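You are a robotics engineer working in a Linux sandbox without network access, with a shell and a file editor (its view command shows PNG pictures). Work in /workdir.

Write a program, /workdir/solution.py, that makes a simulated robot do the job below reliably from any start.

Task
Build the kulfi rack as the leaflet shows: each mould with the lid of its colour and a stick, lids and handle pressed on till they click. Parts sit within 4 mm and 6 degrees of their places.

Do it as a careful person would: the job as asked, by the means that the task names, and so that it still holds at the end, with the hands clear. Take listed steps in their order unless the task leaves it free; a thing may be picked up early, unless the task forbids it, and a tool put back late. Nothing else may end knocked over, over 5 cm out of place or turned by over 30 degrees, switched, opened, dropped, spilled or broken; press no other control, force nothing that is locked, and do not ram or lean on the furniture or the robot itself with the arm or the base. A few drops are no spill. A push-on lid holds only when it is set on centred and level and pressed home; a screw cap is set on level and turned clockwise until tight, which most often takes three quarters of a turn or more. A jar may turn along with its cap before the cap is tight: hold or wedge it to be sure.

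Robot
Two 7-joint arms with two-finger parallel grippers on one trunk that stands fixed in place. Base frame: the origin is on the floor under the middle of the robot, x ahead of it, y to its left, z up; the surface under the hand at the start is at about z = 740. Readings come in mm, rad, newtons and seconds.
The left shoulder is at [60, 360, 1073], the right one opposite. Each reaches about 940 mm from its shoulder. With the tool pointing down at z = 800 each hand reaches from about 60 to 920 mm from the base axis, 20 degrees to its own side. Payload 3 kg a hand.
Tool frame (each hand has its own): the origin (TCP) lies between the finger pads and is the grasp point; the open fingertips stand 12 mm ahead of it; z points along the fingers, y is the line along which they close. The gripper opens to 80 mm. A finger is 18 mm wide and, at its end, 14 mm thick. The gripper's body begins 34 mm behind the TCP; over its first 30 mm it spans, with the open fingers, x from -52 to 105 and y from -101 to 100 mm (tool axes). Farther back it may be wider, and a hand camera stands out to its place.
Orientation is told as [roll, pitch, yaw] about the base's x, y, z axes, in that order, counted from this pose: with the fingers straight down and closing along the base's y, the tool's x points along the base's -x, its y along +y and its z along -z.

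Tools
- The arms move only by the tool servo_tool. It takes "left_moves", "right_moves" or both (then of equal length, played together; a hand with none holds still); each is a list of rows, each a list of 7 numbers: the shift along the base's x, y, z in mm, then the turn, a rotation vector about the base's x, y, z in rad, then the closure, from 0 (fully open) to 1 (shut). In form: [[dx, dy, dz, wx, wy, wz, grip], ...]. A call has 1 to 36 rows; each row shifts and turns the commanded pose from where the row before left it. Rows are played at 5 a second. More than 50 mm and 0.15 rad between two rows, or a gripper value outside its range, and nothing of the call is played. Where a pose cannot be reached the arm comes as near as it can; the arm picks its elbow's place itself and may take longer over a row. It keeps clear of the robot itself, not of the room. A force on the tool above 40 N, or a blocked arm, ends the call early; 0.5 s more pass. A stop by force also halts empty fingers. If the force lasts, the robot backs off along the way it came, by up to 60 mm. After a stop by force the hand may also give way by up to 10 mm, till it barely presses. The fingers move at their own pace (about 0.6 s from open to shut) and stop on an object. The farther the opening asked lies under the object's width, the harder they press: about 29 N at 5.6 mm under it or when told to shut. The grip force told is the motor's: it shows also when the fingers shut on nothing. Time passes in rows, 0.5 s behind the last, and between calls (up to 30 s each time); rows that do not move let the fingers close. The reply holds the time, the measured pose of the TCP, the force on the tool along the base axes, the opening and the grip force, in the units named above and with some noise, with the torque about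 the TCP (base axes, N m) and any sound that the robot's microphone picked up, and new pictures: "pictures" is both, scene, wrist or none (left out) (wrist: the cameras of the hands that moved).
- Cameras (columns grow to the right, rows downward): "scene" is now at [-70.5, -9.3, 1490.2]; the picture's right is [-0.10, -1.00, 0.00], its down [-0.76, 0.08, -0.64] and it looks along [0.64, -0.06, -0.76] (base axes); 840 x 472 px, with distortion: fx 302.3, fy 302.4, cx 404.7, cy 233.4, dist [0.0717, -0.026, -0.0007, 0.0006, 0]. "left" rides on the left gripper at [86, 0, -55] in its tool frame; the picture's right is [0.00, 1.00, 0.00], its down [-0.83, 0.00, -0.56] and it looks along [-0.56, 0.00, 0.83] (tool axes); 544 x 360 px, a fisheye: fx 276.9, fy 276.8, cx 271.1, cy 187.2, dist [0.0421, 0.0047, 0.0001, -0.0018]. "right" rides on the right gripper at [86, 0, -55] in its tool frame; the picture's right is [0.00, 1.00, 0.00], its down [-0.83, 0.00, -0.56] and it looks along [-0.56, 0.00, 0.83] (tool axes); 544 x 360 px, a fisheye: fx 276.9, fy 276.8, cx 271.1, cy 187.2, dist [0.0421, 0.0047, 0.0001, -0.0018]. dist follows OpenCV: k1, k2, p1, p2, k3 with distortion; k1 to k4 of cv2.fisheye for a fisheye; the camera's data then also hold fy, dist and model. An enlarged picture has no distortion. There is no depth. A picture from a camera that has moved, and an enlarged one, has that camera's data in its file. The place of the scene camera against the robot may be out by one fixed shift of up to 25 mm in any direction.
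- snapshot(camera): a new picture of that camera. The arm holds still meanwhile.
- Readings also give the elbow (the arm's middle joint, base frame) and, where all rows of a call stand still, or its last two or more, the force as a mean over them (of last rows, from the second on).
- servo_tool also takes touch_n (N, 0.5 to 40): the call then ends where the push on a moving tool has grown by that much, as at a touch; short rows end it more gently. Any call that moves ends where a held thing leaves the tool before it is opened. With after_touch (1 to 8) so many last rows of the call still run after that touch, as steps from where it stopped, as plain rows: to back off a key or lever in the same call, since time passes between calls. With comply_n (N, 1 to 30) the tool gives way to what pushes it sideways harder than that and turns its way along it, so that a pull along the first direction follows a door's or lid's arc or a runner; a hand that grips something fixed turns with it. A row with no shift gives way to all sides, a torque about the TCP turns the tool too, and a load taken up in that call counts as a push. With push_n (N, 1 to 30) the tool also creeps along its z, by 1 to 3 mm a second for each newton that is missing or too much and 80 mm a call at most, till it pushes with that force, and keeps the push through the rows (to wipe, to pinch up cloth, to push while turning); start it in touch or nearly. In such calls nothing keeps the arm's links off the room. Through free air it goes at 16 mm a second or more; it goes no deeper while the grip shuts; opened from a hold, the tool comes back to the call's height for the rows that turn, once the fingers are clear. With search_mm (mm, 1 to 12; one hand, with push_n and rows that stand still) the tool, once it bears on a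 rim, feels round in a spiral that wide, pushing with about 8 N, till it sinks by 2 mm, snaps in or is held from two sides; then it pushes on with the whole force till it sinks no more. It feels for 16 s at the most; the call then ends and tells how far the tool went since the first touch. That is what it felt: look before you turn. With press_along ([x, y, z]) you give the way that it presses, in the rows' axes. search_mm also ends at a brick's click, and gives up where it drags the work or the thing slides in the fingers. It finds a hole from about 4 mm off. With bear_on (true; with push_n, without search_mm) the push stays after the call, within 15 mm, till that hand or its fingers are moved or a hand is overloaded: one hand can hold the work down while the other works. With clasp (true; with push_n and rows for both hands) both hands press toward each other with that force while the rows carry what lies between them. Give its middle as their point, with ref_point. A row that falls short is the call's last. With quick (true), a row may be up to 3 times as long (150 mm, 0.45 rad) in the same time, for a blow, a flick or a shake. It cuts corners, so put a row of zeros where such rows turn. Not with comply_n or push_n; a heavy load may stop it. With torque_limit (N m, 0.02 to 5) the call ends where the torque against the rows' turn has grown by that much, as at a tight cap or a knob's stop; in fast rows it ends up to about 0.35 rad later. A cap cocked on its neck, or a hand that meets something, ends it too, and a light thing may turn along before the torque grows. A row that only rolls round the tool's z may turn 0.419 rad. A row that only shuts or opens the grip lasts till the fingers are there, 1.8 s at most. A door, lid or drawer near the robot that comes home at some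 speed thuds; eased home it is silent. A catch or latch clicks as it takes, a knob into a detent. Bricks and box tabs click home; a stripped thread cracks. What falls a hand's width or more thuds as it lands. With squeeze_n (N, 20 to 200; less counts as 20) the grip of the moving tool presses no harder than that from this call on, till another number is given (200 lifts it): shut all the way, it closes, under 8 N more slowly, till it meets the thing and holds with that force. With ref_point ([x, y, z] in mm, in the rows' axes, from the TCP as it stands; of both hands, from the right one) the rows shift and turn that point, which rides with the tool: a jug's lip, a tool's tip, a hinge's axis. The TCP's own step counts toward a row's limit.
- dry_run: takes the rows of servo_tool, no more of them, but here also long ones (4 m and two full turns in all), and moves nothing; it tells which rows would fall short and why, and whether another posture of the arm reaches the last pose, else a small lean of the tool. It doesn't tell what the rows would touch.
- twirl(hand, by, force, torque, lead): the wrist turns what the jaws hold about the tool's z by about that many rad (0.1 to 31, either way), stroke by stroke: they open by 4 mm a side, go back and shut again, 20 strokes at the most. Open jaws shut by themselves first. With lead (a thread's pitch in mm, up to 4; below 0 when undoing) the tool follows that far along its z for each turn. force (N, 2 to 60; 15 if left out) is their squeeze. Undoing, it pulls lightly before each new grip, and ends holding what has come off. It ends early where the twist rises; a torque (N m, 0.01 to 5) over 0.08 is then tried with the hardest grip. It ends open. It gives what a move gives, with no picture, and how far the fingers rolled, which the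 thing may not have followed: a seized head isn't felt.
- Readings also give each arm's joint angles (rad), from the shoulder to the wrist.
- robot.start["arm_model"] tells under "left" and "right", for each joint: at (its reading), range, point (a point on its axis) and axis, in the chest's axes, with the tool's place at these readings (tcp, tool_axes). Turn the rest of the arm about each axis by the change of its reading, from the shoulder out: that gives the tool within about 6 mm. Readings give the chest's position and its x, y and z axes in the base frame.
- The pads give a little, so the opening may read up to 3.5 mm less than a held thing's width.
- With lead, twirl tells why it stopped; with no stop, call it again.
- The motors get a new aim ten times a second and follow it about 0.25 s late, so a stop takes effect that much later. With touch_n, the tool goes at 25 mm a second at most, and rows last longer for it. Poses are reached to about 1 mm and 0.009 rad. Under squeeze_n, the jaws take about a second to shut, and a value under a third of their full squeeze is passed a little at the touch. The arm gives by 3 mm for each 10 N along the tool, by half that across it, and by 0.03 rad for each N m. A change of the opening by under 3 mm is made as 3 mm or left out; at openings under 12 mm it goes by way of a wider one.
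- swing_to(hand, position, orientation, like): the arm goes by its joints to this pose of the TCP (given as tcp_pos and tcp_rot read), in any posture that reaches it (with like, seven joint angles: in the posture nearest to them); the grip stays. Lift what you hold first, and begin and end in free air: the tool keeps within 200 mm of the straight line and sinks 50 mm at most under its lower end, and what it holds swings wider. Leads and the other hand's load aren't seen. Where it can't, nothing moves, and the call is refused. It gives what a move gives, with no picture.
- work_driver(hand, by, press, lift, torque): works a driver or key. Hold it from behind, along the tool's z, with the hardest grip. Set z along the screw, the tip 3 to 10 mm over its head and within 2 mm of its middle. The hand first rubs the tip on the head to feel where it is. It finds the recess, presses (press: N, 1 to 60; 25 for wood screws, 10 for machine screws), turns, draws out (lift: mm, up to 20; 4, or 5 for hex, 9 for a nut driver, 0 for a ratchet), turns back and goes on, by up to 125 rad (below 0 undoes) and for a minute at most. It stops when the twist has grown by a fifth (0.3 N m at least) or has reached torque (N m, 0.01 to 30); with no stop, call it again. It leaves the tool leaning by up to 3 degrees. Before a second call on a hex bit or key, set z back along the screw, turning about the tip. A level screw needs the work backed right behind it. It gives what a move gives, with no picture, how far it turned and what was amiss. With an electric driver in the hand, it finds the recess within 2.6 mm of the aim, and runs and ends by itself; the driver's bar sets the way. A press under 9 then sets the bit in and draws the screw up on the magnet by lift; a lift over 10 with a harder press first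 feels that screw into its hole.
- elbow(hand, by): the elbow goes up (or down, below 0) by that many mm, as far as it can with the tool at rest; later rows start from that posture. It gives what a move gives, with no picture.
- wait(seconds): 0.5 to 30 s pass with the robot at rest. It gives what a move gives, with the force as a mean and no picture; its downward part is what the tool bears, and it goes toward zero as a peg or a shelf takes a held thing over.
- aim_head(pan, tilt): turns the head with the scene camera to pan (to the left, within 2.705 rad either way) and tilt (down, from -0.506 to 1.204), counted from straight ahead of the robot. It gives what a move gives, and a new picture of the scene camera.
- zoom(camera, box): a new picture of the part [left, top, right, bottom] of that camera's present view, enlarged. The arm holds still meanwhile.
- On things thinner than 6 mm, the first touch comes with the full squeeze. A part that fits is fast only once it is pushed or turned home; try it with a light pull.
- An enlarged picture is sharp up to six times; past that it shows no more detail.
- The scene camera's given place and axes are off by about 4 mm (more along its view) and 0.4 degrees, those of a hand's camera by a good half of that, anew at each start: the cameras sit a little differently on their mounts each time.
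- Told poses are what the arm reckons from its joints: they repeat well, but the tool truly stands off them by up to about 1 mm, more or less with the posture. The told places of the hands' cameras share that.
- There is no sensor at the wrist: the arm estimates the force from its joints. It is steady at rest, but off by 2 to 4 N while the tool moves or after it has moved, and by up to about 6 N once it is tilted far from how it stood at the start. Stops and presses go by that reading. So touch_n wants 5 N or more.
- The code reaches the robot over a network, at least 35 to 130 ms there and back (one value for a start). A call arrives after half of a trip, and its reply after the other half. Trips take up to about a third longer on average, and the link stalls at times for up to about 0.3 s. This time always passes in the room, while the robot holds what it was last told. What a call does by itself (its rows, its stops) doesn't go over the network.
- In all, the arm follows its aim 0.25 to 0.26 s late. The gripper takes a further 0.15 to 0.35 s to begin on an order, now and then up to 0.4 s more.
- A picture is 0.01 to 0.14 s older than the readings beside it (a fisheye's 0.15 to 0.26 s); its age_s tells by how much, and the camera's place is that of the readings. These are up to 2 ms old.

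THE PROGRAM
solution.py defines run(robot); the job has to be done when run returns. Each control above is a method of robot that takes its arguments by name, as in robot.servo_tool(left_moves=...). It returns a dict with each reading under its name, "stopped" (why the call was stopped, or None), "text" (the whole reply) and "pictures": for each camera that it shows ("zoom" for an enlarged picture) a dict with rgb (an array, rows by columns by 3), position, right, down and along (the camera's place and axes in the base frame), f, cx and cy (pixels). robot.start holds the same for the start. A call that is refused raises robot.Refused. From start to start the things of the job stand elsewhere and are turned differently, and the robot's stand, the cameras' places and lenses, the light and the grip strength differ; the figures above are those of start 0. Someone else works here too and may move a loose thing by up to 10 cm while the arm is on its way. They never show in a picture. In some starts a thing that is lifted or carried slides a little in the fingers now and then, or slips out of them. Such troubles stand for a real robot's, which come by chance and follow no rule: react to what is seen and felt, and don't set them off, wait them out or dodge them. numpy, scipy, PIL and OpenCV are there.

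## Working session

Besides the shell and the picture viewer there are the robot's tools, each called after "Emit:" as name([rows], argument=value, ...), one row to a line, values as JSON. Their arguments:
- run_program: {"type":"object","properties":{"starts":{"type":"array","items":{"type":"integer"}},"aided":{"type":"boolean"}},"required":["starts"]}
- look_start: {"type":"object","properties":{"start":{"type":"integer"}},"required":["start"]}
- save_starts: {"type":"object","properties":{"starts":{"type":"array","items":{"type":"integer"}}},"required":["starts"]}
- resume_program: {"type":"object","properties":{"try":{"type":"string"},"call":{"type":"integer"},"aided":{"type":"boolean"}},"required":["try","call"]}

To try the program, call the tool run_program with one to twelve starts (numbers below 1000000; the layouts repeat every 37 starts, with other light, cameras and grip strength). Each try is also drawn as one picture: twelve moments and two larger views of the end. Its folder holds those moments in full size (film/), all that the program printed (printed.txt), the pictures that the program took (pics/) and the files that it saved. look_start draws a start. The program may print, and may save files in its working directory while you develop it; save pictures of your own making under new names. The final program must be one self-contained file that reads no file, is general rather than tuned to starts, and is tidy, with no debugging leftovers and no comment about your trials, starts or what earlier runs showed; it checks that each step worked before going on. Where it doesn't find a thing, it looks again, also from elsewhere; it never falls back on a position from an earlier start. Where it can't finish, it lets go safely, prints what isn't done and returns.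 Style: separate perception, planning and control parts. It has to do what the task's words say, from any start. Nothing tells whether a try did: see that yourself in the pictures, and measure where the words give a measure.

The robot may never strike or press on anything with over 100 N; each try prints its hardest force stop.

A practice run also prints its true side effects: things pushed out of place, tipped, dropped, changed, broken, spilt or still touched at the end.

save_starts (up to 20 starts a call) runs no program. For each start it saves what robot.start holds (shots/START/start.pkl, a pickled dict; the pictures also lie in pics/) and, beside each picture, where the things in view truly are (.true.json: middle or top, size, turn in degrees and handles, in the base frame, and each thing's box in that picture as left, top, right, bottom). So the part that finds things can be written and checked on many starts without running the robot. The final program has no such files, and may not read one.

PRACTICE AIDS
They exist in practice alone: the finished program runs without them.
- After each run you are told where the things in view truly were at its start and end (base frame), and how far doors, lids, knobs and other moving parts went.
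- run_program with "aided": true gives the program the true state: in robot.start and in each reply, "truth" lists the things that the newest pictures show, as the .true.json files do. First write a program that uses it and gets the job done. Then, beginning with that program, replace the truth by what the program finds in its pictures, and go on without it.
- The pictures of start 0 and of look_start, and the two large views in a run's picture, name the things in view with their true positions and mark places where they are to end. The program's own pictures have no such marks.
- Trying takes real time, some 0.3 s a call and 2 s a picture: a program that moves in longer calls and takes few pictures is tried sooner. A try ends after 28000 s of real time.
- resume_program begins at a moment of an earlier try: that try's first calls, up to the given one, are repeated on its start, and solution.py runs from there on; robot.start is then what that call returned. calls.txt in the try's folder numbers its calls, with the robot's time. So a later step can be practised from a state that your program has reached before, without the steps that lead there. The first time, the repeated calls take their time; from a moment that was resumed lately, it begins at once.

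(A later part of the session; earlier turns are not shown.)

```bash
cd /workdir; cat src/d_plan.py
```

```text
# ======================================================================================
# Planning: what an arm can reach, and where it may go
# ======================================================================================

SIDES = {"left": 1, "right": -1}
OTHER = {"left": "right", "right": "left"}
FINGERS_DOWN = np.diag([-1.0, 1, -1, 1])
UPPER_ARM, FOREARM, WRIST_OFFSET, WRIST_TO_TCP = 326.6, 392.8, 88.0, 207.0
FOREARM_KINK = 12 * DEG
ARM_RADIUS, WRIST_BULGE = 56, 75
HAND_CAMERA = (86, 0, -55)
MEETING = (470, 0, 1150)    # where one hand gives a part to the other
SWEEP = 65      # length of the straight way by which a hand comes to a part and leaves it


def shoulder_of(side):
    return np.array([60.0, 360.0 * SIDES[side], 1073.0])


def nearest_first(point):
    """The sides, beginning with that of the arm that is nearer to a point."""
    return sorted(SIDES, key=lambda side: np.linalg.norm(point - shoulder_of(side)))


def excess(*terms):
    """The sum of the squares of those terms that are above zero."""
    return (np.maximum(terms, 0) ** 2).sum(0)


def posture(side, tools):
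    """Rough posture of an arm, elbow up: flange, wrist, elbow and the wrist's three angles."""
    shoulder, axis, across = shoulder_of(side), tools[..., :3, 2], tools[..., :3, 0]
    flange = tools[..., :3, 3] - WRIST_TO_TCP * axis
    inward = shoulder + 150 * UP - flange
    back = unit(inward - dot(inward, axis)[..., None] * axis)
    wrist = flange + WRIST_OFFSET * back
    span, along = np.linalg.norm(wrist - shoulder, axis=-1, keepdims=True), unit(wrist - shoulder)
    ahead = np.clip((span ** 2 + UPPER_ARM ** 2 - FOREARM ** 2) / (2 * span), -300, UPPER_ARM)
    normal = unit(np.cross(UP, along))
    aside = np.sqrt(UPPER_ARM ** 2 - ahead ** 2)
    elbow = shoulder + ahead * along + aside * np.cross(along, normal)
    line = unit(wrist - elbow)
    forearm = np.cos(FOREARM_KINK) * line + np.sin(FOREARM_KINK) * np.cross(normal, line)
    twist = np.arccos(np.clip(dot(np.cross(axis, back), normal), -1, 1))
    bend = np.arctan2(-dot(forearm, back), dot(forearm, axis))
    roll = np.arctan2(-dot(np.cross(back, across), axis), dot(back, across))
    return flange, wrist, elbow, (twist, bend, wrap(roll + 45 * DEG * SIDES[side]))


def heading(side, tools):
    """The tool's turn about the vertical, counted so that the wrist needs no full turn."""
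    offset = tools[..., :3, 3] - shoulder_of(side)
    near = np.arctan2(offset[..., 1], offset[..., 0]) - 45 * DEG * SIDES[side]
    near += posture(side, tools)[3][2]
    turn = np.arctan2(-tools[..., 1, 0] - tools[..., 0, 1], tools[..., 1, 1] - tools[..., 0, 0])
    return near + wrap(turn - near)


def strain(side, tools):
    """How awkward tool poses are for an arm; infinite where they are out of reach."""
    flange, wrist, _, angles = posture(side, tools)
    twist, bend, roll = np.array(angles) / DEG
    axis, offset = tools[..., :3, 2], wrist - shoulder_of(side)
    span, outward = np.linalg.norm(offset, axis=-1), unit(offset * (1, 1, 0))
    tilt = np.arccos(np.clip(-axis[..., 2], -1, 1)) / DEG
    cost = excess((span - 650) / 22, (320 - dot(offset, outward)) / 30, (twist - 90) / 25,
                  -bend / 10, (abs(roll) - 125) / 20, abs(roll) / 170, tilt / 35,
                  abs(dot(axis, np.cross(UP, outward))) / 0.45, -dot(axis, outward) / 0.4,
                  (100 - SIDES[side] * tools[..., 1, 3]) / 170)
    within = (span > 230) & (span < UPPER_ARM + FOREARM - 1) & (tilt < 95)
    within &= np.linalg.norm(flange - shoulder_of(side) * (1, -1, 1), axis=-1) > 190
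    return np.where(within & (twist < 150) & (bend > -25) & (abs(roll) < 158), cost, np.inf)


def between(side, start, goal, shares):
    """Poses on the way from start to goal: straight, but not too close by the shoulder."""
    ends = []
    for pose in (start, goal):
        turn = heading(side, pose)
        tilt = Rotation.from_matrix((upright(0, 0, 0, -turn) @ pose @ FINGERS_DOWN)[:3, :3])
        ends.append(np.r_[pose[:3, 3] - shoulder_of(side), turn, tilt.as_rotvec()])
    rows = ends[0] + np.asarray(shares)[:, None] * (ends[1] - ends[0])
    least = np.interp(shares, (0, 1), [min(np.hypot(*end[:2]), 380) for end in ends])
    rows[:, :2] *= np.maximum(least / np.hypot(*rows[:, :2].T), 1)[:, None]
    poses = np.tile(np.eye(4), (len(rows), 1, 1))
    turns = Rotation.from_rotvec(rows[:, 3:4] * UP) * Rotation.from_rotvec(rows[:, 4:])
    poses[:, :3, :3], poses[:, :3, 3] = turns.as_matrix(), rows[:, :3] + shoulder_of(side)
    return poses @ FINGERS_DOWN


def in_steps(side, start, goal, length, turn, gently=False):
    """The way from start to goal in steps of at most this length and this turn."""
    fine = np.linspace(0, 1, 41)
    poses = between(side, start, goal, fine)
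    lengths = np.linalg.norm(np.diff(poses[:, :3, 3], axis=0), axis=1)
    turns = Rotation.from_matrix(poses[1:, :3, :3] @ poses[:-1, :3, :3].transpose(0, 2, 1))
    efforts = np.r_[0, np.cumsum(np.maximum(lengths / length, turns.magnitude() / turn))]
    shares = np.linspace(0, 1, int(efforts[-1] * (np.pi / 2 if gently else 1)) + 2)[1:]
    if gently:
        shares = (1 - np.cos(np.pi * shares)) / 2
    return list(between(side, start, goal, np.interp(shares * efforts[-1], efforts, fine)))


def plane_gaps(tool, opening, plane=ON_TABLE):
    """How far the nearest corner of the fingers, and of the rest of the hand, is from a plane."""
    tool = np.linalg.inv(plane) @ tool
    return [(carry(tool, boxes.mean(1))[:, 2]
             - (boxes[:, 1] - boxes[:, 0]) / 2 @ abs(tool[2, :3])).min()
            for boxes in (finger_boxes(opening), HAND_BODY)]


class Obstacles:
    """What a hand has to keep clear of: the wall, and the things as a cloud of small balls."""

    def __init__(self, world, *left_out):
        things, self.wall = world.others(*left_out), world.wall
        self.balls = np.vstack([thing.balls() for thing in things] + [[0, 0, 0, 0]])
        self.tree = cKDTree(self.balls[:, :3])
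        self.unsure = any(thing.lost for thing in things)

    def hand_gaps(self, tool, opening, way=None):
        """Least distance of the fingers and of the hand's body, also as they leave by a way."""
        balls = self.balls[self.tree.query_ball_point(carry(tool, (0, 0, -110)), 260)]
        if way is not None:
            ahead = balls[(balls[:, :3] - tool[:3, 3]) @ way > 20]
            balls = np.vstack([balls] + [ahead - np.r_[gone * way, 0] for gone in (18, 40, SWEEP)])
        local = inside_frame(tool, balls[:, :3])
        close = (abs(local - (28, 0, -140)) < (105, 125, 175)).all(1)
        to_wall = np.minimum(plane_gaps(tool, opening, self.wall), 40)
        return [np.min(box_distance(boxes, local[close]) - balls[close, 3], initial=most)
                for boxes, most in zip((finger_boxes(opening), HAND_BODY), to_wall)]

    def gaps(self, points):
        """How far each point is from the nearest thing or from the wall."""
        return np.minimum(self.tree.query(points)[0], inside_frame(self.wall, points)[..., 2])

    def arm_gap(self, side, tool):
        flange, wrist, elbow, _ = posture(side, tool)
        hinge = WRIST_BULGE * unit(np.cross(tool[:3, 2], wrist - flange))
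        spine = np.vstack([flange, wrist + hinge, wrist - hinge, np.linspace(wrist, elbow, 8)])
        return min(self.gaps(spine).min(), spine[:, 2].min() - TABLE) - ARM_RADIUS

    def crowding(self, side, tool, opening, way):
        """How tight it is for a hand that comes and leaves by this way; infinite if too tight."""
        fingers, body = self.hand_gaps(tool, opening, way)
        low, arm = plane_gaps(tool, opening)[1], self.arm_gap(side, tool)
        if fingers < 1 or body < 2.5 or low < 8 or arm < 0:
            return np.inf
        return excess((14 - fingers) / 4.5, (16 - body) / 4.5, (45 - low) / 18, (55 - arm) / 12)

    def let_pass(self, side, tool, opening, load):
        """Whether the hand may travel here. The load is a thing posed in the tool's frame."""
        lowest, headroom = plane_gaps(tool, opening)[0], 95
        if load is not None:
            balls = replace(load, pose=tool @ load.pose).balls()
            lowest, headroom = min(lowest, balls[:, 2].min() - TABLE), 50
            if np.min(self.gaps(balls[:, :3]) - balls[:, 3]) < 16:
                return False
        return (lowest > (150 if self.unsure else headroom)
                and min(self.hand_gaps(tool, opening)) > 14 and self.arm_gap(side, tool) > 17)


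def plan_route(side, start, goal, obstacles, opening, load=None):
    """Corner poses of the lowest clear way: straight up, across and straight down."""
    for level in [*np.arange(min(start[2, 3], goal[2, 3]), 1200, 15), 1200]:
        rise, fall = [raised(pose, max(level - pose[2, 3], 0)) for pose in (start, goal)]
        way = [rise, *in_steps(side, rise, fall, 15, 0.12)]
        if all(obstacles.let_pass(side, tool, opening, load) for tool in way):
            break
    return [rise, fall, goal]


def at_most(count, plans):
    return itertools.islice(plans, count)


def by_cost(plan):
    return plan.cost


def best_first(candidates, work_out):
    """Yields plans by rising cost. Each candidate begins with a cost that its plan can't beat."""
    ready = []
    for candidate in sorted(candidates, key=lambda candidate: candidate[0]):
        if candidate[0] == np.inf:
            break
        while ready and ready[0].cost <= candidate[0]:
            yield ready.pop(0)
        plan = work_out(*candidate)
        if plan is not None and plan.cost < np.inf:
            ready = sorted([*ready, plan], key=by_cost)
    yield from ready


@dataclass
class Lookout:
    cost: float
    side: str
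    tool: np.ndarray


def plan_lookouts(point, sides, obstacles, blockers, eyes, opening, load):
    """Poses from which a hand's camera sees a point from another side than these eyes did.

    The sides are the arms that may go, each with a cost of its own.
    """
    def work_out(cost, side, tool):
        sight_line = np.linspace(carry(tool, HAND_CAMERA), point + 25 * UP, 100)
        if any(thing.contains(sight_line).any() for thing in blockers):
            cost += 40
        if obstacles.let_pass(side, tool, opening, load):
            return Lookout(cost + obstacles.crowding(side, tool, opening, UP), side, tool)
        return None

    used = np.array([np.arctan2(eye[1] - point[1], eye[0] - point[0]) for eye in eyes])
    yaws = [yaw for yaw in np.arange(0, 360, 20) * DEG
            if all(abs(wrap(yaw + np.pi - used)) > 50 * DEG)]
    stands = [(back / 25 + (height - 235) / 20,
               upright(*point[:2], TABLE + height, yaw) @ FINGERS_DOWN @ make_pose((back, 0, 0)))
              for yaw, back, height in itertools.product(yaws, (40, 115, 190), (235, 310))]
    return best_first([(cost + sides[side] + strain(side, tool), side, tool)
                       for side in sides for cost, tool in stands], work_out)


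# ======================================================================================
# Planning: how a part is taken and set down
# ======================================================================================

@dataclass(eq=False)
class Grip:
    """A way to hold a part: the tool's pose and the line that the pads press on, in its frame."""
    pose: np.ndarray
    line: np.ndarray
    width: float            # between the closed fingers
    opening: float          # between the fingers as they come and leave
    slants: bool = False    # whether they may come and leave along their length
    passes: bool = False    # whether the other hand has to go on with the part
    cost: float = 0.0

    @property
    def boxes(self):
        """The room that the hand takes up as it shuts and opens, in the tool's frame."""
        return np.vstack([finger_boxes(self.width), finger_boxes(self.opening), HAND_BODY])

    def points(self):
        return np.vstack([spread(*np.linspace(*box, 7).T) for box in self.boxes])

    def room_for(self, other, pose):
        """How far the points of another hand, posed so in the tool's frame, are from this one."""
        return box_distance(self.boxes, carry(pose, other.points)).min()

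    def bite(self, pose):
        """How much of the line lies well inside the pads if the tool has this pose."""
        x, _, z = inside_frame(pose, self.line).T
        return np.clip(np.minimum(9 - abs(x), 10 - abs(z - 2)) / 4, 0, 1).sum()


def grips_on(shape, frame, line, width, opening, pitches, rolls=(0,), shallow=0, **traits):
    """The grips about a frame that leave the hand's body clear of the part itself.

    Slanting fingers stop short of the frame's origin by up to the shallow length.
    """
    line = np.linspace(*line, int(np.linalg.norm(np.subtract(*line))) + 1)
    grips = []
    for pitch, roll in itertools.product(np.radians(pitches), np.radians(rolls)):
        pose = (frame @ make_pose(turn=(roll, 0, 0)) @ make_pose(turn=(0, pitch, 0))
                @ FINGERS_DOWN @ make_pose((0, 0, -shallow * abs(np.sin(pitch)))))
        gaps = box_distance(HAND_BODY, inside_frame(pose, shape.balls[:, :3])) - shape.balls[:, 3]
        if gaps.min() > 3:
            grips.append(Grip(pose, line, width, opening, **traits))
    return grips


def grips_on_axis(shape, height, low, high, width, opening, pitches=range(-91, 92, 7), **more):
    return grips_on(shape, upright(0, 0, height), [(0, 0, low), (0, 0, high)], width, opening,
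                    pitches, **more)


def spins(step):
    return np.array([upright(0, 0, 0, turn * DEG) for turn in np.arange(0, 360, step)])


@dataclass(eq=False)
class Kind:
    """How a kind of part is taken and put in."""
    shape: Shape
    grips: list
    spins: np.ndarray       # the turns that leave the part as it is
    rests: list             # the stances in which it may be put aside
    depth: float            # by which it goes into its seat
    hover: float            # height over its seat from which both are looked at
    slack: float = 3.0      # by which it may stand high before it is pressed
    snaps: bool = False

    def takeovers(self, grip, hold):
        """Yields how the other hand can take a part that is held so, the plainest grips first.

        Each way is a cost, a grip and the pose of the other tool in the part's frame.
        """
        tops = [(top.cost + (lean_of(top.pose @ FINGERS_DOWN) / 0.3) ** 2, top)
                for top in self.grips
                if not top.passes and plane_gaps(ON_TABLE @ top.pose, top.opening)[1] > 20]
        for cost, top in sorted(tops, key=lambda entry: entry[0]):
            for take in spins(15) @ top.pose:
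                if (room := grip.room_for(top, hold @ take)) > 6:
                    room = min(room, top.room_for(grip, np.linalg.inv(hold @ take)))
                if room > 6:
                    yield cost + excess((20 - room) / 4), top, take

    @functools.cache
    def likely_takeover(self, grip):
< truncated lines 313-469 >
...= grip.cost + 8 * self.failures[self.thing, side, grip]
        return pick and Transfer(pick.cost + more, self.thing, side, grip, pick)

    def takings(self):
        """The ways to take the thing, with no goal yet, the best first."""
        return best_first(self.options, lambda _, side, grip: self.taking(side, grip))

    def transfers(self, goal, onward=0.0):
        """The transfers to a goal, the best first. A mere rest has the cost of going onward."""
        def work_out(cost, side, grip):
            plan = self.taking(side, grip)
            if plan is None:
                return None
            cost, hold, start = onward + plan.cost, plan.hold, plan.pick.tool
            if grip.passes:
                side, (more, grip, _) = OTHER[side], self.kind.likely_takeover(grip)
                cost, hold, start = cost + more, np.linalg.inv(grip.pose), make_pose(MEETING) @ FINGERS_DOWN
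            for place in plan_placings(side, self.kind, grip, hold, start, goal, self.obstacles):
                return replace(plan, cost=cost + place.cost, goal=goal, place=place,
                               aside=onward > 0)
            return None

        def at_goal(side, grip):
            return 0 if grip.passes else self.least_strain(side, grip, goal)

        return best_first([(onward + cost + at_goal(*how), *how)
                           for cost, *how in self.options if cost < np.inf], work_out)

    def detours(self, world, goal):
        """The transfers to rests from which the goal can be reached, the best first."""
        rests = []
        for pose in rest_poses(world, self.thing, goal, self.obstacles) * any(self.takings()):
            onward = Pickup(replace(self.thing, pose=pose), self.obstacles, Counter())
            rests += [(plan.cost + 15, pose) for plan in at_most(1, onward.transfers(goal))]
        rests.sort(key=lambda rest: rest[0])
        return heapq.merge(*[self.transfers(pose, cost) for cost, pose in rests[:24]], key=by_cost)


def is_free(thing, obstacles):
    """Whether a hand has room enough to take a thing."""
    plans = Pickup(thing, obstacles, Counter()).takings()
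    return any(plan.cost < LAST_RESORT for plan in at_most(1, plans))


def free_places(world, thing, turned, goal, obstacles):
    """A few poses, turned as given, in which a thing has room on the table near its goal."""
    steps = np.arange(-450, 451, 18)
    places = spread(goal[0, 3] + steps, goal[1, 3] + steps, [0])
    places = places[world.overhang(places) < 0]
    outline = carry(turned, thing.shape.balls[:, :3])
    points = places[:, None] + outline[::max(1, len(outline) // 40)]
    room = obstacles.gaps(points).min(1)
    merit = np.minimum(room, 90) - 0.1 * np.linalg.norm((places - goal[:3, 3])[:, :2], axis=1)
    merit[(room < 16) | (world.overhang(points).max(1) > 15)] = -np.inf
    for _ in range(4):
        best = merit.argmax()
        if merit[best] > -np.inf:
            yield shifted(turned, places[best])
        merit[np.linalg.norm(places - places[best], axis=1) < 110] = -np.inf


def rest_poses(world, thing, goal, obstacles):
    """Poses in which a thing can be put aside on the table."""
    return [pose for stance in KINDS[thing.shape].rests
            for yaw in yaw_of(goal) + np.arange(0, stance.turn or 0.1, 30 * DEG)
            for pose in free_places(world, thing, upright(0, 0, 0, yaw) @ stance.rest, goal,
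                                    obstacles)]


def plan_handovers(side, load, grip):
    """Poses of both tools in which a part passes from this side's hand to the other.

    The load is posed in the tool that gives it. Each pair of poses comes with the taker's grip.
    """
    tips = np.array([make_pose(MEETING, (SIDES[side] * tip * DEG, 0, 0))
                     for tip in range(0, 111, 10)])
    poses = (tips[:, None] @ spins(15)).reshape(-1, 4, 4)
    gives, options = poses @ np.linalg.inv(load.pose), []
    for cost, top, take in KINDS[load.shape].takeovers(grip, load.pose):
        costs = cost + strain(side, gives) + strain(OTHER[side], poses @ take)
        options += zip(costs, gives, poses @ take, itertools.repeat(top))
    options.sort(key=lambda option: option[0])
    return [option[1:] for option in options if option[0] < np.inf]


# ======================================================================================
# Planning: raking a part out of a tight place, with a stick
# ======================================================================================

CELL = 2.5          # of the maps of the table
RUN_UP = 12         # how far from a part the rake comes down
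RAKE_HOVER = 120    # the height from which it comes down
SKEWS = np.radians([-18, 0, 18])
RAKE_LEANS = [make_pose(turn=lean * DEG * np.array([np.cos(a), np.sin(a), 0]))
              for lean in (0, 15, 28, 40) for a in np.arange(0, 360 if lean else 1, 45) * DEG]


def can_be_raked(thing):
    return thing.shape.round and bool(thing.points[:, 2].max() < TABLE + 65)


def discs_of(thing):
    """A round part as seen from above: the centres and the radii of a row of discs."""
    wall = thing.shape.solids[0].wall
    radius, length = wall[:, 1].max(), wall[-1, 0]
    if abs(thing.pose[2, 2]) > 0.7:
        return thing.middle[None], np.array([radius])
    levels = np.linspace(0.7 * radius, length - 0.7 * radius, 11)
    return carry(thing.pose, spread([0], [0], levels)), np.interp(levels, *wall.T)


class Floor:
    """Maps of the table round a part.

    They tell how far it is to what stops the part (clearance), to what stops a hand that takes it
    (room), and to a place with room all round (distance).
    """

    def __init__(self, world, thing):
        steps = CELL * np.arange(-160, 161)
        self.corner = thing.middle[:2] + steps[0]
        places = spread(steps, steps, [0]).reshape(len(steps), -1, 3) + thing.middle * (1, 1, 0)
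        others, balls = world.others(thing), thing.balls()
        self.level = max((balls[:, 2] - balls[:, 3]).min(), TABLE)
        to_wall, overhang = inside_frame(world.wall, places)[..., 2], world.overhang(places)
        taken = (to_wall < 0) | (overhang > 60)
        for other, level in itertools.product(others, np.linspace(self.level + 2.5,
                                                                  balls[:, 2].max(), 3)):
            taken |= other.contains(places + level * UP)
        self.clearance = CELL * (ndimage.distance_transform_edt(~taken) - 0.5
                                 - (ndimage.distance_transform_edt(taken) - 1) * taken)

        points = np.vstack([other.points for other in others])
        tall = points[abs(points[:, 2] - thing.middle[2] - 90) < 60, :2]
        self.room = np.minimum(cKDTree(tall).query(places[..., :2])[0], to_wall)
        room = np.min([self.room, 175 - overhang, self.clearance + 75], axis=0)
        span = np.min([np.linalg.norm((places - shoulder_of(side))[..., :2], axis=-1)
                       for side in SIDES], axis=0)
        self.distance = 4 * np.maximum(125 - room, 0) + 2 * np.maximum(span - 680, 0)
        toll = 10 * CELL * (self.clearance < discs_of(thing)[1].min() - 3)
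        lengths = CELL * np.hypot(*np.mgrid[-1:2, -1:2])
        for _ in steps[::2]:
            nearby = ndimage.grey_erosion(self.distance, structure=-lengths)
            self.distance = np.minimum(self.distance, nearby + toll)

    def read(self, chart, points):
        cells = np.moveaxis(points[..., :2] - self.corner, -1, 0) / CELL
        return ndimage.map_coordinates(chart, cells, order=1, mode="nearest")

    def lets_by(self, contact, track):
        """Whether a rake's tip can follow a track, as near to a wall as it meets the part."""
        needed = np.clip(self.read(self.clearance, contact[None]) - 1.5, -2, 2)
        return self.read(self.clearance, track).min() > needed

    def tightness(self, thing):
        """Roughly how much room a hand lacks that takes the part from above."""
        kind, rooms = KINDS[thing.shape], []
        for grip in {grip.width: grip for grip in kind.grips[::-1]}.values():
            tools = thing.pose @ kind.spins @ grip.pose
            tools = tools[abs(tools[:, 2, 1]) < 0.08]
            tools = tools[::1 + len(tools) // 13]
            centres = carry(thing.pose, grip.pose[:3, 3] * UP)
            across = tools[:, None, :3, 1] * np.linspace(-1, 1, 9)[:, None]
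            body = self.read(self.room, centres + 85 * across) - 30
            fingers = self.read(self.clearance, centres + (grip.opening / 2 + 7) * across) - 7
            rooms += list(np.minimum(body, fingers).min(1))
        return max(-max(rooms), 0)

    def way_to_go(self, thing):
        distance = self.read(self.distance, discs_of(thing)[0]).mean()
        return min(distance, 8 * self.tightness(thing)) + 0.2 * distance


@dataclass
class Stroke:
    """A push on a part: where the rake meets it, which way and how far, and the part after it.

    The rake's pose is that of its tip, set down before the run-up.
    """
    cost: float
    contact: np.ndarray
    way: np.ndarray
    length: float
    after: Thing
    rake: np.ndarray = None

    def tool(self, hold):
        """The tool's pose before the run-up, if the rake has this pose in it."""
        tip = hold if hold[2, 2] < 0 else hold @ make_pose((0, 0, 125), (np.pi, 0, 0))
        return self.rake @ np.linalg.inv(tip)

    @property
    def shift(self):
        return ((self.contact - self.rake[:3, 3]) @ self.way + self.length) * self.way


def pushes_on(floor, thing):
    """Points at which to push a round part, each with the inward normal and the push's skew.

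    The end of a stick is pushed squarely, a little off a wall that it lies against.
    """
    centres, radii = discs_of(thing)
    if len(centres) == 1:
        return [(centres[0] - radii[0] * way, way, skew)
                for way in spins(15)[:, :3, 0] for skew in SKEWS]
    ends = carry(thing.pose, spread([0], [0], thing.shape.solids[0].wall[[0, -1], 0]))
    along = unit((ends[1] - ends[0]) * (1, 1, 0))
    sideways, skews = np.array([np.cross(UP, along), np.cross(along, UP)]), SKEWS
    if thing.shape is STICK:
        beside = floor.read(floor.clearance, ends[:, None] + 5 * sideways)
        ends, skews = ends + 1.5 * (beside < 1) @ -sideways, [0.0]
    return [(end, way, skew) for end, way in zip(ends, (along, -along)) for skew in skews] + [
        (centres[n] - radii[n] * way, way, skew)
        for n in (1, 5, 9) for way in sideways for skew in SKEWS]


def follow_push(floor, thing, contact, normal, skew):
    """Yields ever longer strokes that push a part so. It swings about the rake and along walls."""
    centres, radii = discs_of(thing)
    way = carry(upright(0, 0, 0, skew), normal)
    lever = (contact - centres.mean(0)) * (1, 1, 0)
    inertia = lever @ lever + centres[:, :2].var(0).sum() + radii.mean() ** 2 / 2
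    least = np.minimum(radii - 2, floor.read(floor.clearance, centres) - 0.5)
    least[least < radii - 7] = -np.inf
    turn = 0.0
    for length in range(5, 91, 5):
        turn += 5 * np.cross(carry(upright(0, 0, 0, turn), lever), way)[2] / inertia
        for turn in turn + np.array([0, 1, -1, 2, -2, 3.5, -3.5, 5, -5]) * DEG:
            motion = upright(*(contact + length * way), turn) @ make_pose(-contact)
            if all(floor.read(floor.clearance, carry(motion, centres)) > least):
                break
        else:
            return
        if (abs(skew - turn) > 35 * DEG
                or not floor.lets_by(contact, contact[None] + (length - 2.5) * way)):
            return
        yield Stroke(25 + 0.15 * length + 25 * abs(skew) + 15 * abs(turn), contact, way, length,
                     replace(thing, pose=motion @ thing.pose))


class Raking:
    """Plans how a part is pushed to where it can be taken.

    The rake is a stick, and the hold is its pose in the tool of the arm on this side.
    """

    def __init__(self, world, thing, rake, side, hold):
        self.thing, self.side, self.hold = thing, side, hold
        self.floor, self.obstacles = Floor(world, thing), Obstacles(world, thing, rake)

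    def rake_poses(self, stroke):
        """Yields the stroke with poses of the rake that keep it and the hand clear, best first."""
        def work_out(cost, rake):
            posed = replace(stroke, rake=rake)
            for share in (0, 0.5, 1):
                tool = shifted(posed.tool(self.hold), share * posed.shift)
                cost += self.obstacles.crowding(self.side, tool, STICK_WIDTH, UP) / 3
                if cost == np.inf:
                    return None
            return replace(posed, cost=stroke.cost + cost)

        height, candidates = stroke.contact[2] - self.floor.level, []
        run = np.arange(0, stroke.length + RUN_UP, 4)[:, None] * stroke.way
        rise = spread([0], [0], range(0, 160, 8))
        for lean in RAKE_LEANS:
            slope = lean[:3, 2] / lean[2, 2]
            run_up = RUN_UP + height * abs(slope @ stroke.way)
            rake = shifted(lean, stroke.contact - height * slope - run_up * stroke.way)
            shaft = carry(rake, spread([0], [0], range(16, 110, 6)))[:, None]
            if (self.floor.lets_by(stroke.contact, rake[:3, 3] + run) and
                    self.obstacles.gaps(shaft + np.vstack([run, rise, rise + run[-1]])).min() > 6):
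                tools = replace(stroke, rake=rake @ spins(15)).tool(self.hold)
                strains = [strain(self.side, shifted(tools, shift))
                           for shift in (0 * UP, RAKE_HOVER * UP, run[-1])]
                candidates += zip(np.max(strains, axis=0) + (lean_of(lean) / 0.25) ** 2,
                                  rake @ spins(15))
        return best_first(candidates, work_out)

    def strokes_on(self, thing):
        for push in pushes_on(self.floor, thing):
            yield from list(follow_push(self.floor, thing, *push))[::-3]

    def series(self):
        """Yields series of strokes after which the part can be taken, the likeliest first."""
        queue, seen, order = [], set(), itertools.count()

        def enter(strokes):
            cost = sum(map(by_cost, strokes)) + 1.5 * self.floor.way_to_go(strokes[-1].after)
            heapq.heappush(queue, (cost, next(order), strokes))

        for stroke in self.strokes_on(self.thing):
            enter([stroke])
        while queue and len(seen) < 100:
            *before, last = heapq.heappop(queue)[2]
            place = tuple(np.round(discs_of(last.after)[0][[0, -1], :2].ravel() / 12))
            if place in seen:
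                continue
            if last.rake is None:
                for stroke in at_most(1, self.rake_poses(last)):
                    enter([*before, stroke])
                continue
            seen.add(place)
            if self.floor.tightness(last.after) < 6 and is_free(last.after, self.obstacles):
                yield [*before, last]
            for stroke in self.strokes_on(last.after):
                enter([*before, last, stroke])
```

```bash
cd /workdir; cat src/e_control.py src/g_handle.py
```

```text
# ======================================================================================
# Control
# ======================================================================================

ROWS_PER_CALL = 36
FULL_OPENING = 80.0
EASY_JOINTS = [0.0, -0.2, 0.0, 2.3, 0.0, 1.0, 0.0]


class Setback(Exception):
    """Something did not go as planned; the step can be tried again."""


class Slip(Setback):
    """The held part has left the fingers."""


def call(robot, control, **arguments):
    try:
        return getattr(robot, control)(**arguments)
    except robot.Refused as why:
        raise Setback(f"{control} was refused: {why}") from why


def row_between(start, goal, closure):
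    turn = Rotation.from_matrix(goal[:3, :3] @ start[:3, :3].T).as_rotvec()
    return [float(value) for value in (*(goal[:3, 3] - start[:3, 3]), *turn, closure)]


def zoom_box(view, points, margin, square):
    """The part of the view's picture that lies round these points."""
    size = np.array(view.rgb.shape[1::-1])
    pixels = np.clip(view.project(points), 0, size)
    pad = margin * view.scale(points)[:, None]
    low, high = (pixels - pad).min(0), (pixels + pad).max(0)
    half = np.clip((high - low).max() if square else high - low, 90, size) / 2
    centre = np.clip((low + high) / 2, half, size - half)
    return [int(round(value)) for value in (*(centre - half), *(centre + half))]


class Head:
    """The scene camera. The shift mends its told place."""

    def __init__(self, robot):
        self.robot, self.shift = robot, np.zeros(3)
        self.picture = robot.start["pictures"]["scene"]

    def view(self, picture):
        view = View(picture)
        view.pose = shifted(view.told, self.shift)
        return view

    def turn(self, by):
        pan, tilt = self.robot.start["head pan, tilt"]
        self.picture = call(self.robot, "aim_head", pan=pan + by, tilt=tilt)["pictures"]["scene"]
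        return self.view(self.picture)

    def look(self, points):
        box = zoom_box(self.view(self.picture), points, 0, square=False)
        return self.view(call(self.robot, "zoom", camera="scene", box=box)["pictures"]["zoom"])


class Arm:
    """One arm with its gripper and its camera.

    The aim is the commanded pose. The hold is the pose of the held part in the tool's frame; the
    first hold is what it was as the part was taken. Among the parts, the hand has a way out: a
    direction, and a pose up to which to follow it.
    """

    def __init__(self, robot, side):
        self.robot, self.side = robot, side
        self.part = self.grip = self.hold = self.first_hold = self.way_out = None
        self.read(robot.start)
        self.aim, self.opening, self.snapped = self.pose, FULL_OPENING, False
        self.picture = robot.start["pictures"][side]
        self.mount = np.linalg.inv(self.pose) @ View(self.picture).told
        self.correction = np.eye(4)

    @property
    def load(self):
        return self.part and replace(self.part, pose=self.hold)

    @property
    def carried(self):
        return self.part and replace(self.part, pose=self.pose @ self.hold)

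    @property
    def twisted(self):
        return abs(self.joints[2]) > 75 * DEG or abs(self.joints[4]) > 120 * DEG

    def forearm(self):
        """Points along the middle of the forearm and its bulge, as the joints stand now."""
        model, hinges = self.robot.start["arm_model"][self.side], []
        link = make_pose(self.robot.start["chest position"])
        for point, axis, turn in zip(np.array(model["point"]), np.array(model["axis"]),
                                     np.subtract(self.joints, model["at"])):
            hinges.append((carry(link, point), link[:3, :3] @ axis))
            link = link @ make_pose(point, turn * axis) @ make_pose(-point)
        (elbow, _), _, (wrist, across) = hinges[3:6]
        return np.vstack([wrist - WRIST_BULGE * across, np.linspace(wrist, elbow, 8)])

    def read(self, reply):
        turn = Rotation.from_euler("xyz", reply[self.side + "_tcp_rot"]).as_rotvec()
        self.pose = make_pose(reply[self.side + "_tcp_pos"], turn) @ FINGERS_DOWN
        self.gap = reply[self.side + "_finger_gap"]
        self.joints = reply[self.side + "_joint angles"]

    def rows(self, poses):
        closure = 1 - self.opening / FULL_OPENING
        rows = [row_between(a, b, closure) for a, b in zip([self.aim, *poses], poses)]
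        return {self.side + "_moves": rows}

    def legs(self, corners, length, turn, gently=False):
        return [pose for start, goal in zip([self.aim, *corners], corners)
                for pose in in_steps(self.side, start, goal, length, turn, gently)]

    def play(self, poses, **options):
        """Commands these poses one after the other; tells why it stopped early, if it did."""
        for first in range(0, len(poses), ROWS_PER_CALL):
            chunk = poses[first:first + ROWS_PER_CALL]
            reply = call(self.robot, "servo_tool", **self.rows(chunk), **options)
            self.read(reply)
            stopped = reply["stopped"]
            self.aim = self.pose if stopped or "push_n" in options else chunk[-1]
            self.snapped |= any(line.startswith("heard") and "snap" in line
                                for line in reply["text"].splitlines())
            self.check_grip(stopped or "")
            if stopped:
                return stopped
        return None

    def check_grip(self, stopped):
        if self.part and (self.gap < 0.8 * self.grip.width - 1 or "left the tool" in stopped):
            self.part.lost_at = self.carried.middle
            name, self.part, self.opening = self.part.name, None, self.grip.opening
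            raise Slip(f"the {name} slipped out of the fingers")

    def move(self, *corners, step):
        """Moves through free air; gives how far the arm then is from its aim."""
        stopped = self.play(self.legs(corners, step, step / 320, gently=True) + [corners[-1]])
        if stopped:
            raise Setback(f"the {self.side} arm was stopped: {stopped}")
        miss = np.linalg.norm(self.pose[:3, 3] - self.aim[:3, 3])
        self.aim, = between(self.side, self.aim, self.pose, [1.0 if miss > 1.5 else 0.3])
        return miss

    def go_to(self, goal, within=1.0):
        """Moves straight to a pose and corrects what is left, sideways above all."""
        for _ in range(3):
            self.move(goal, step=20)
            miss = self.pose[:3, 3] - goal[:3, 3]
            if np.linalg.norm(miss * (1, 1, 0.4)) < within:
                return
        if np.linalg.norm(miss) > 3:
            raise Setback(f"the {self.side} arm falls short of its goal")

    def ahead_of(self, pose, way=UP):
        """How far the tool stands from a pose, counted along a way."""
        return (self.pose[:3, 3] - pose[:3, 3]) @ way

    def close_in(self, goal, touch, step, way=UP):
        """Goes against a way till it is level with the goal or bears with that force."""
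        length = (self.aim[:3, 3] - goal[:3, 3]) @ way
        depths = np.linspace(0, length, int(max(length, 0) / step) + 2)[1:]
        return self.play([shifted(self.aim, -depth * way) for depth in depths], touch_n=touch)

    def feel_for_table(self, goal):
        """Goes down to a little under the goal or till it touches, and rises just clear."""
        self.close_in(raised(goal, -4), touch=6, step=1)
        self.move(raised(self.pose, 0.7), step=5)

    def feel_for_hole(self, push):
        """Feels round in a spiral till the held part sinks."""
        self.play([self.aim] * 3, push_n=push, search_mm=4, press_along=[0, 0, -1])

    def withdraw(self):
        """Leaves by the way out."""
        if self.way_out:
            way, end = self.way_out
            self.move(shifted(self.aim, max(-self.ahead_of(end, way), 0) * way), step=13)
            self.way_out = None

    def set_fingers(self, opening):
        self.opening = opening
        self.play([self.aim] * 3)

    def grasp(self, thing, grip, spin):
        """Shuts the fingers on a thing, which draws it to the middle between them."""
        self.set_fingers(0)
        if abs(self.gap - grip.width) > min(4, grip.width / 2):
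            gap = self.gap
            self.set_fingers(grip.opening)
            raise Setback(f"the fingers closed to {gap:.0f} mm, not on the {thing.name}")
        self.part, self.grip, self.hold = thing, grip, np.linalg.inv(self.pose) @ thing.pose
        self.hold[1, 3] -= min(carry(self.hold @ spin, grip.line), key=np.linalg.norm)[1]
        self.first_hold, thing.carrier = self.hold, None

    def let_go(self, pose):
        """Opens the fingers; the part is expected to come to rest at this pose."""
        self.part.pose, self.part = pose, None
        self.set_fingers(self.grip.opening)

    def swing(self, position):
        """Swings to a place, fingers down, and into an easy posture."""
        self.read(call(self.robot, "swing_to", hand=self.side, position=position,
                       orientation=[0, 0, 0], like=EASY_JOINTS))
        self.aim = self.pose

    def reaches(self, corners):
        """Whether the arm can follow a way, as far as a dry run tells."""
        length = 80
        while len(poses := self.legs(corners, length, length / 250)) > ROWS_PER_CALL:
            length *= 1.2
        return "short" not in call(self.robot, "dry_run", **self.rows(poses))["text"]

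    def view(self, picture):
        return View(picture, self.correction, [Fingers(self.pose, self.gap)])

    def outlook(self):
        """The camera as it stands now, with no new picture."""
        view = self.view(self.picture)
        view.pose = self.pose @ self.mount @ self.correction
        return view

    def look(self, points=None, margin=8):
        """An enlarged picture of these points, or the whole picture."""
        if points is None:
            return self.view(call(self.robot, "snapshot", camera=self.side)["pictures"][self.side])
        box = zoom_box(self.outlook(), points, margin, square=True)
        return self.view(call(self.robot, "zoom", camera=self.side, box=box)["pictures"]["zoom"])


def parking(side):
    return make_pose((360, 460 * SIDES[side], 1400)) @ FINGERS_DOWN


class Crew:
    """Both arms. One works at a time, while the other waits out of its way."""

    def __init__(self, robot, world):
        self.world = world
        self.arms = {side: Arm(robot, side) for side in SIDES}
        self.arm = self.arms["left"]

    @property
    def other(self):
        return self.arms[OTHER[self.arm.side]]

    def obstacles(self, thing=None):
        return Obstacles(self.world, thing, self.arm.part)

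    def route(self, start, goal, load=None, thing=None):
        """The corners of a clear way for the working arm, with a thing as its load or without."""
        return plan_route(self.arm.side, start, goal, self.obstacles(thing),
                          max(self.arm.opening, self.arm.gap), load or self.arm.load)

    def travel(self, goal):
        """Takes the working hand to a pose; with no load, it arrives in an easy posture."""
        arm = self.arm
        arm.withdraw()
        miss = arm.move(*self.route(arm.aim, goal), step=28 if arm.part else 42)
        if arm.twisted and not arm.part:
            self.untwist()
            miss = arm.move(*self.route(arm.aim, goal), step=42)
        if miss > 8:
            raise Setback(f"the {arm.side} arm falls short of its goal")

    def can_travel(self, goal, *beyond):
        return self.arm.reaches([*self.route(self.arm.aim, goal), *beyond])

    def check_room(self, goal):
        """Makes sure that the forearm, as the arm has set it, stays clear up to a near pose."""
        points = self.arm.forearm() + goal[:3, 3] - self.arm.pose[:3, 3]
        if self.obstacles().gaps(points).min() < ARM_RADIUS:
            raise Setback(f"the {self.arm.side} forearm has no room")

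    def rise(self):
        """Lifts the working hand above all things."""
        self.arm.withdraw()
        self.arm.move(raised(self.arm.aim, max(1130 - self.arm.aim[2, 3], 0)), step=42)

    def untwist(self):
        """Swings the working arm into an easy posture, in the free air before the robot."""
        arm, place = self.arm, [450, 220 * SIDES[self.arm.side], 1140]
        self.rise()
        arm.move(shifted(arm.aim, place - arm.aim[:3, 3]), step=42)
        with contextlib.suppress(Setback):
            arm.swing(place)

    def park(self):
        """Takes the working arm out of the way."""
        arm, goal = self.arm, parking(self.arm.side)
        if np.linalg.norm(arm.pose[:3, 3] - goal[:3, 3]) > 20:
            arm.withdraw()
            if arm.twisted or not self.can_travel(goal):
                self.untwist()
            self.travel(goal)

    def clear_view(self):
        """Parks both arms, high over things that are not known yet."""
        for arm in self.arms.values():
            self.arm = arm
            self.rise()
            self.park()

    def separate(self):
        """Parks both arms after they have met; the one that holds a part goes on working."""
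        try:
            for arm in (self.other, self.arm):
                self.arm = arm
                self.park()
        finally:
            self.arm = max(self.arms.values(), key=lambda arm: arm.part is not None)

    def take(self, side):
        """Makes the arm of this side the working one."""
        if side != self.arm.side:
            self.park()
            self.arm = self.arms[side]
        if self.arm.twisted and not self.arm.part:
            self.untwist()
        return self.arm


# ======================================================================================
# Handling parts
# ======================================================================================

# Where a stick is tried, off the middle of its hole: along the pads and across them.
DABS = [(0, 0), (3.5, 0), (-3.5, 0), (0, 3.5), (0, -3.5), (7, 0), (-7, 0)]


@contextlib.contextmanager
def trying(name):
    """Tells of a setback and goes on, unless the held part is gone."""
    try:
        yield
    except Slip:
        raise
    except Setback as why:
        print(f"{name}: {why}")


class Handler:
    """Takes parts, carries them and sets them down, and checks each move by sight and by touch."""

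    def __init__(self, crew, observer):
        self.crew, self.observer, self.world = crew, observer, crew.world

    # ------------------------------------------------------------ taking

    def pick(self, plan):
        """Measures a thing from close by, takes it as planned and lifts it clear."""
        arm, thing, grip = self.crew.take(plan.side), plan.thing, plan.grip
        arm.opening = max(grip.opening, 50)
        self.crew.travel(way_in(thing, plan.pick)[1])
        self.observer.sight(thing, 8 if thing.carrier else 13)
        spun = replace(KINDS[thing.shape], spins=plan.pick.spin[None])
        reach = next(plan_picks(arm.side, spun, grip, thing.pose, self.crew.obstacles(thing)), None)
        if reach is None:
            raise Setback(f"the fingers have no room at the {thing.name}")
        self.crew.check_room(reach.tool)
        try:
            self.reach_in(thing, grip, reach)
            arm.grasp(thing, grip, reach.spin)
        except Setback:
            thing.miss()
            raise
        way = reach.way if reach.way[2] > 0.9 else UP
        arm.way_out = way, shifted(reach.tool, (48 if way is UP else SWEEP) * way)
        arm.withdraw()

    def reach_in(self, thing, grip, reach):
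        """Brings the open fingers round a thing; round a thin one, they feel for the table."""
        arm, entry = self.crew.arm, way_in(thing, reach)[0]
        arm.opening = grip.opening
        arm.go_to(entry)
        arm.way_out = reach.way, entry
        if arm.close_in(reach.tool, touch=10, step=5, way=reach.way):
            arm.move(shifted(arm.pose, 0.7 * reach.way), step=5)
        elif plane_gaps(reach.tool, grip.opening)[0] < 1:
            arm.feel_for_table(reach.tool)
        else:
            arm.go_to(reach.tool, within=0.8)
        if (arm.ahead_of(reach.tool, reach.way) > 3
                and grip.bite(np.linalg.inv(thing.pose @ reach.spin) @ arm.pose) < 1):
            raise Setback(f"the fingers met something on the way to the {thing.name}")

    def hand_over(self):
        """Passes the held part to the other hand, which takes it from its top."""
        giver, taker, part = self.crew.arm, self.crew.other, self.crew.arm.part
        self.crew.untwist()
        self.observer.look_at_hold()
        for give, take, grip in at_most(30, plan_handovers(giver.side, giver.load, giver.grip)):
            entry = take @ make_pose((0, 0, -SWEEP))
            if self.crew.can_travel(give) and taker.reaches([entry, take]):
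                break
        else:
            raise Setback("the hands can't meet")
        self.crew.travel(give)
        giver.go_to(give)
        rest, part.pose = upright(*part.middle[:2], TABLE), giver.carried.pose
        try:
            taker.opening = grip.opening
            taker.go_to(entry)
            taker.way_out = -take[:3, 2], entry
            taker.close_in(take, touch=10, step=5, way=-take[:3, 2])
            taker.go_to(take)
            taker.grasp(part, grip, np.eye(4))
            giver.let_go(rest)
            giver.way_out = -give[:3, 2], give @ make_pose((0, 0, -SWEEP))
            giver.withdraw()
        finally:
            part.pose = rest
            self.crew.separate()

    # ------------------------------------------------------------ raking

    def rake(self, thing):
        """Gives a thing a push with the held stick and looks where it went; tells if it could."""
        arm = self.crew.arm
        for stroke, *_ in at_most(6, Raking(self.world, thing, arm.part, arm.side,
                                            arm.hold).series()):
            start = stroke.tool(arm.hold)
            if self.crew.can_travel(raised(start, RAKE_HOVER), start, shifted(start, stroke.shift)):
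                break
        else:
            return False
        self.crew.travel(raised(start, RAKE_HOVER))
        self.observer.look_at_hold()
        start = stroke.tool(arm.hold)
        arm.go_to(raised(start, RAKE_HOVER))
        arm.way_out = UP, arm.aim
        try:
            arm.close_in(raised(start, 4), touch=7, step=5)
            arm.feel_for_table(start)
            if arm.ahead_of(start) > 6:
                raise Setback(f"the stick met something on the way to the {thing.name}")
            arm.close_in(shifted(arm.aim, stroke.shift), touch=7, step=1, way=-stroke.way)
            thing.pose = stroke.after.pose
            arm.move(shifted(arm.aim, -4 * stroke.way), step=5)
        finally:
            thing.miss()
        self.observer.find_missing()
        return True

    # ------------------------------------------------------------ setting down

    def placing(self, goal, hover, spin=None):
        """A reach that brings the held part to a goal, with this spin or the best."""
        arm, kind = self.crew.arm, KINDS[self.crew.arm.part.shape]
        spun = kind if spin is None else replace(kind, spins=spin[None])
        for reach in at_most(8, plan_placings(arm.side, spun, arm.grip, arm.hold, arm.aim, goal,
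                                              self.crew.obstacles())):
            if spin is not None or self.crew.can_travel(raised(reach.tool, hover), reach.tool):
                return reach
        raise Setback(f"the {arm.part.name} can't be set there as it is held")

    def put_in(self, seat):
        """Sets the held part in its seat, lets go and checks that it stays there."""
        arm, thing = self.crew.arm, self.crew.arm.part
        for _ in range(3):
            with trying(seat.name):
                arm.withdraw()
                self.observer.find_missing()
                reach = self.hover_over(seat)
                self.insert(seat.kind, reach.tool)
                break
        else:
            raise Setback(f"the {thing.name} is not in")
        self.release(reach, seat.pose())
        if thing.lost or not thing.is_at(seat.pose()):
            raise Setback(f"the {thing.name} did not stay in its seat")
        seat.part, thing.carrier = thing, seat.bearers[0].carrier or seat.bearers[0]

    def hover_over(self, seat):
        """Holds the part over its seat and measures both; gives the reach that joins them."""
        if not seat.ready:
            raise Setback("what is to bear it is out of place")
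        reach = self.placing(seat.pose(), seat.kind.hover)
        self.crew.travel(raised(reach.tool, seat.kind.hover))
        if seat.kind is HANDLES:
            self.observer.look_at_hold()
            self.observer.check_rack()
        else:
            self.observer.line_up(seat.bearers, seat.spots())
        return self.placing(seat.pose(), seat.kind.hover, reach.spin)

    def insert(self, kind, goal):
        """Lowers the held part into its seat, feeling for it if need be, and presses it home."""
        arm = self.crew.arm
        self.crew.check_room(goal)
        arm.go_to(raised(goal, kind.depth + 6), within=0.5)
        arm.way_out, arm.snapped = (UP, raised(goal, kind.hover)), False
        way = self.thread(kind, goal) if kind.shape is STICK else UP
        if kind.depth < 25 or not arm.close_in(raised(goal, 8), touch=9, step=5, way=way):
            arm.close_in(raised(goal, -4), touch=9, step=2)
        if (arm.ahead_of(goal) > kind.slack and kind.shape is not STICK
                and not (kind.snaps and arm.snapped)):
            arm.feel_for_hole(12)
        if arm.ahead_of(goal) > kind.slack + 0.5 and not (kind.snaps and arm.snapped):
            raise Setback(f"the {arm.part.name} does not go in")
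        for force in (20, 27, 33) if kind.snaps else ():
            if not arm.snapped:
                arm.close_in(raised(goal, -4 - 0.35 * force), touch=force, step=1.5)
                arm.move(raised(arm.pose, 0.5), step=5)
        if kind.snaps and not arm.snapped:
            raise Setback(f"the {arm.part.name} does not click")
        arm.move(raised(arm.pose, 0.5), step=5)

    def thread(self, kind, goal):
        """Dabs round a hole till the held stick enters it; gives the way back from the goal.

        A stick would swivel in the fingers if it were dragged along.
        """
        arm, across = self.crew.arm, goal[:3, 1]
        for dab in DABS @ np.array([np.cross(across, UP), across]):
            over = shifted(raised(goal, kind.depth + 6), dab)
            if dab.any():
                arm.move(raised(arm.aim, -arm.ahead_of(over)), step=5)
                arm.go_to(over, within=0.5)
            if not arm.close_in(raised(over, -18), touch=6, step=2):
                return unit(arm.aim[:3, 3] - goal[:3, 3])
        raise Setback("the stick does not find its hole")

    def release(self, reach, pose):
        """Lets the held part go at this pose, draws back and looks where it is."""
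        arm, thing = self.crew.arm, self.crew.arm.part
        arm.let_go(pose)
        entry, lookout = way_in(thing, replace(reach, tool=arm.aim))
        arm.way_out = reach.way, entry
        arm.withdraw()
        arm.move(lookout, step=20)
        if not self.observer.sees_in_place(thing):
            thing.miss()
            self.observer.find_missing()

    def put_down(self, pose):
        """Sets the held part down outside the rack."""
        arm, hover = self.crew.arm, KINDS[self.crew.arm.part.shape].hover
        reach = self.placing(pose, hover)
        self.crew.travel(raised(reach.tool, hover))
        self.observer.look_at_hold()
        reach = self.placing(pose, hover, reach.spin)
        self.crew.check_room(reach.tool)
        arm.go_to(raised(reach.tool, 40))
        arm.way_out = UP, arm.aim
        if not arm.close_in(raised(reach.tool, 6), touch=9, step=5):
            arm.close_in(raised(reach.tool, -4), touch=7, step=2)
        if arm.ahead_of(reach.tool) > 14:
            raise Setback(f"something is in the way of the {arm.part.name}")
        arm.move(raised(arm.pose, 0.5), step=5)
        self.release(reach, pose)

    def free_hand(self):
        """Draws the working hand back, and puts what it holds where it was or on a free place."""
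        arm, thing = self.crew.arm, self.crew.arm.part
        with contextlib.suppress(Setback):
            arm.withdraw()
        if arm.part:
            free = rest_poses(self.world, thing, thing.pose, self.crew.obstacles())
            for pose in [thing.pose, *free[:6]]:
                with contextlib.suppress(Setback):
                    if arm.part:
                        self.put_down(pose)
        if arm.part:
            self.put_back()

    def put_back(self):
        """Lowers the held part where it was taken, by touch alone."""
        arm, thing = self.crew.arm, self.crew.arm.part
        with contextlib.suppress(Setback):
            taken_at = thing.pose @ np.linalg.inv(arm.first_hold)
            self.crew.travel(raised(taken_at, KINDS[thing.shape].hover))
        if arm.part:
            with contextlib.suppress(Slip):
                arm.close_in(ON_TABLE, touch=8, step=5)
                arm.let_go(arm.carried.pose)
                thing.miss()
        self.crew.rise()
```

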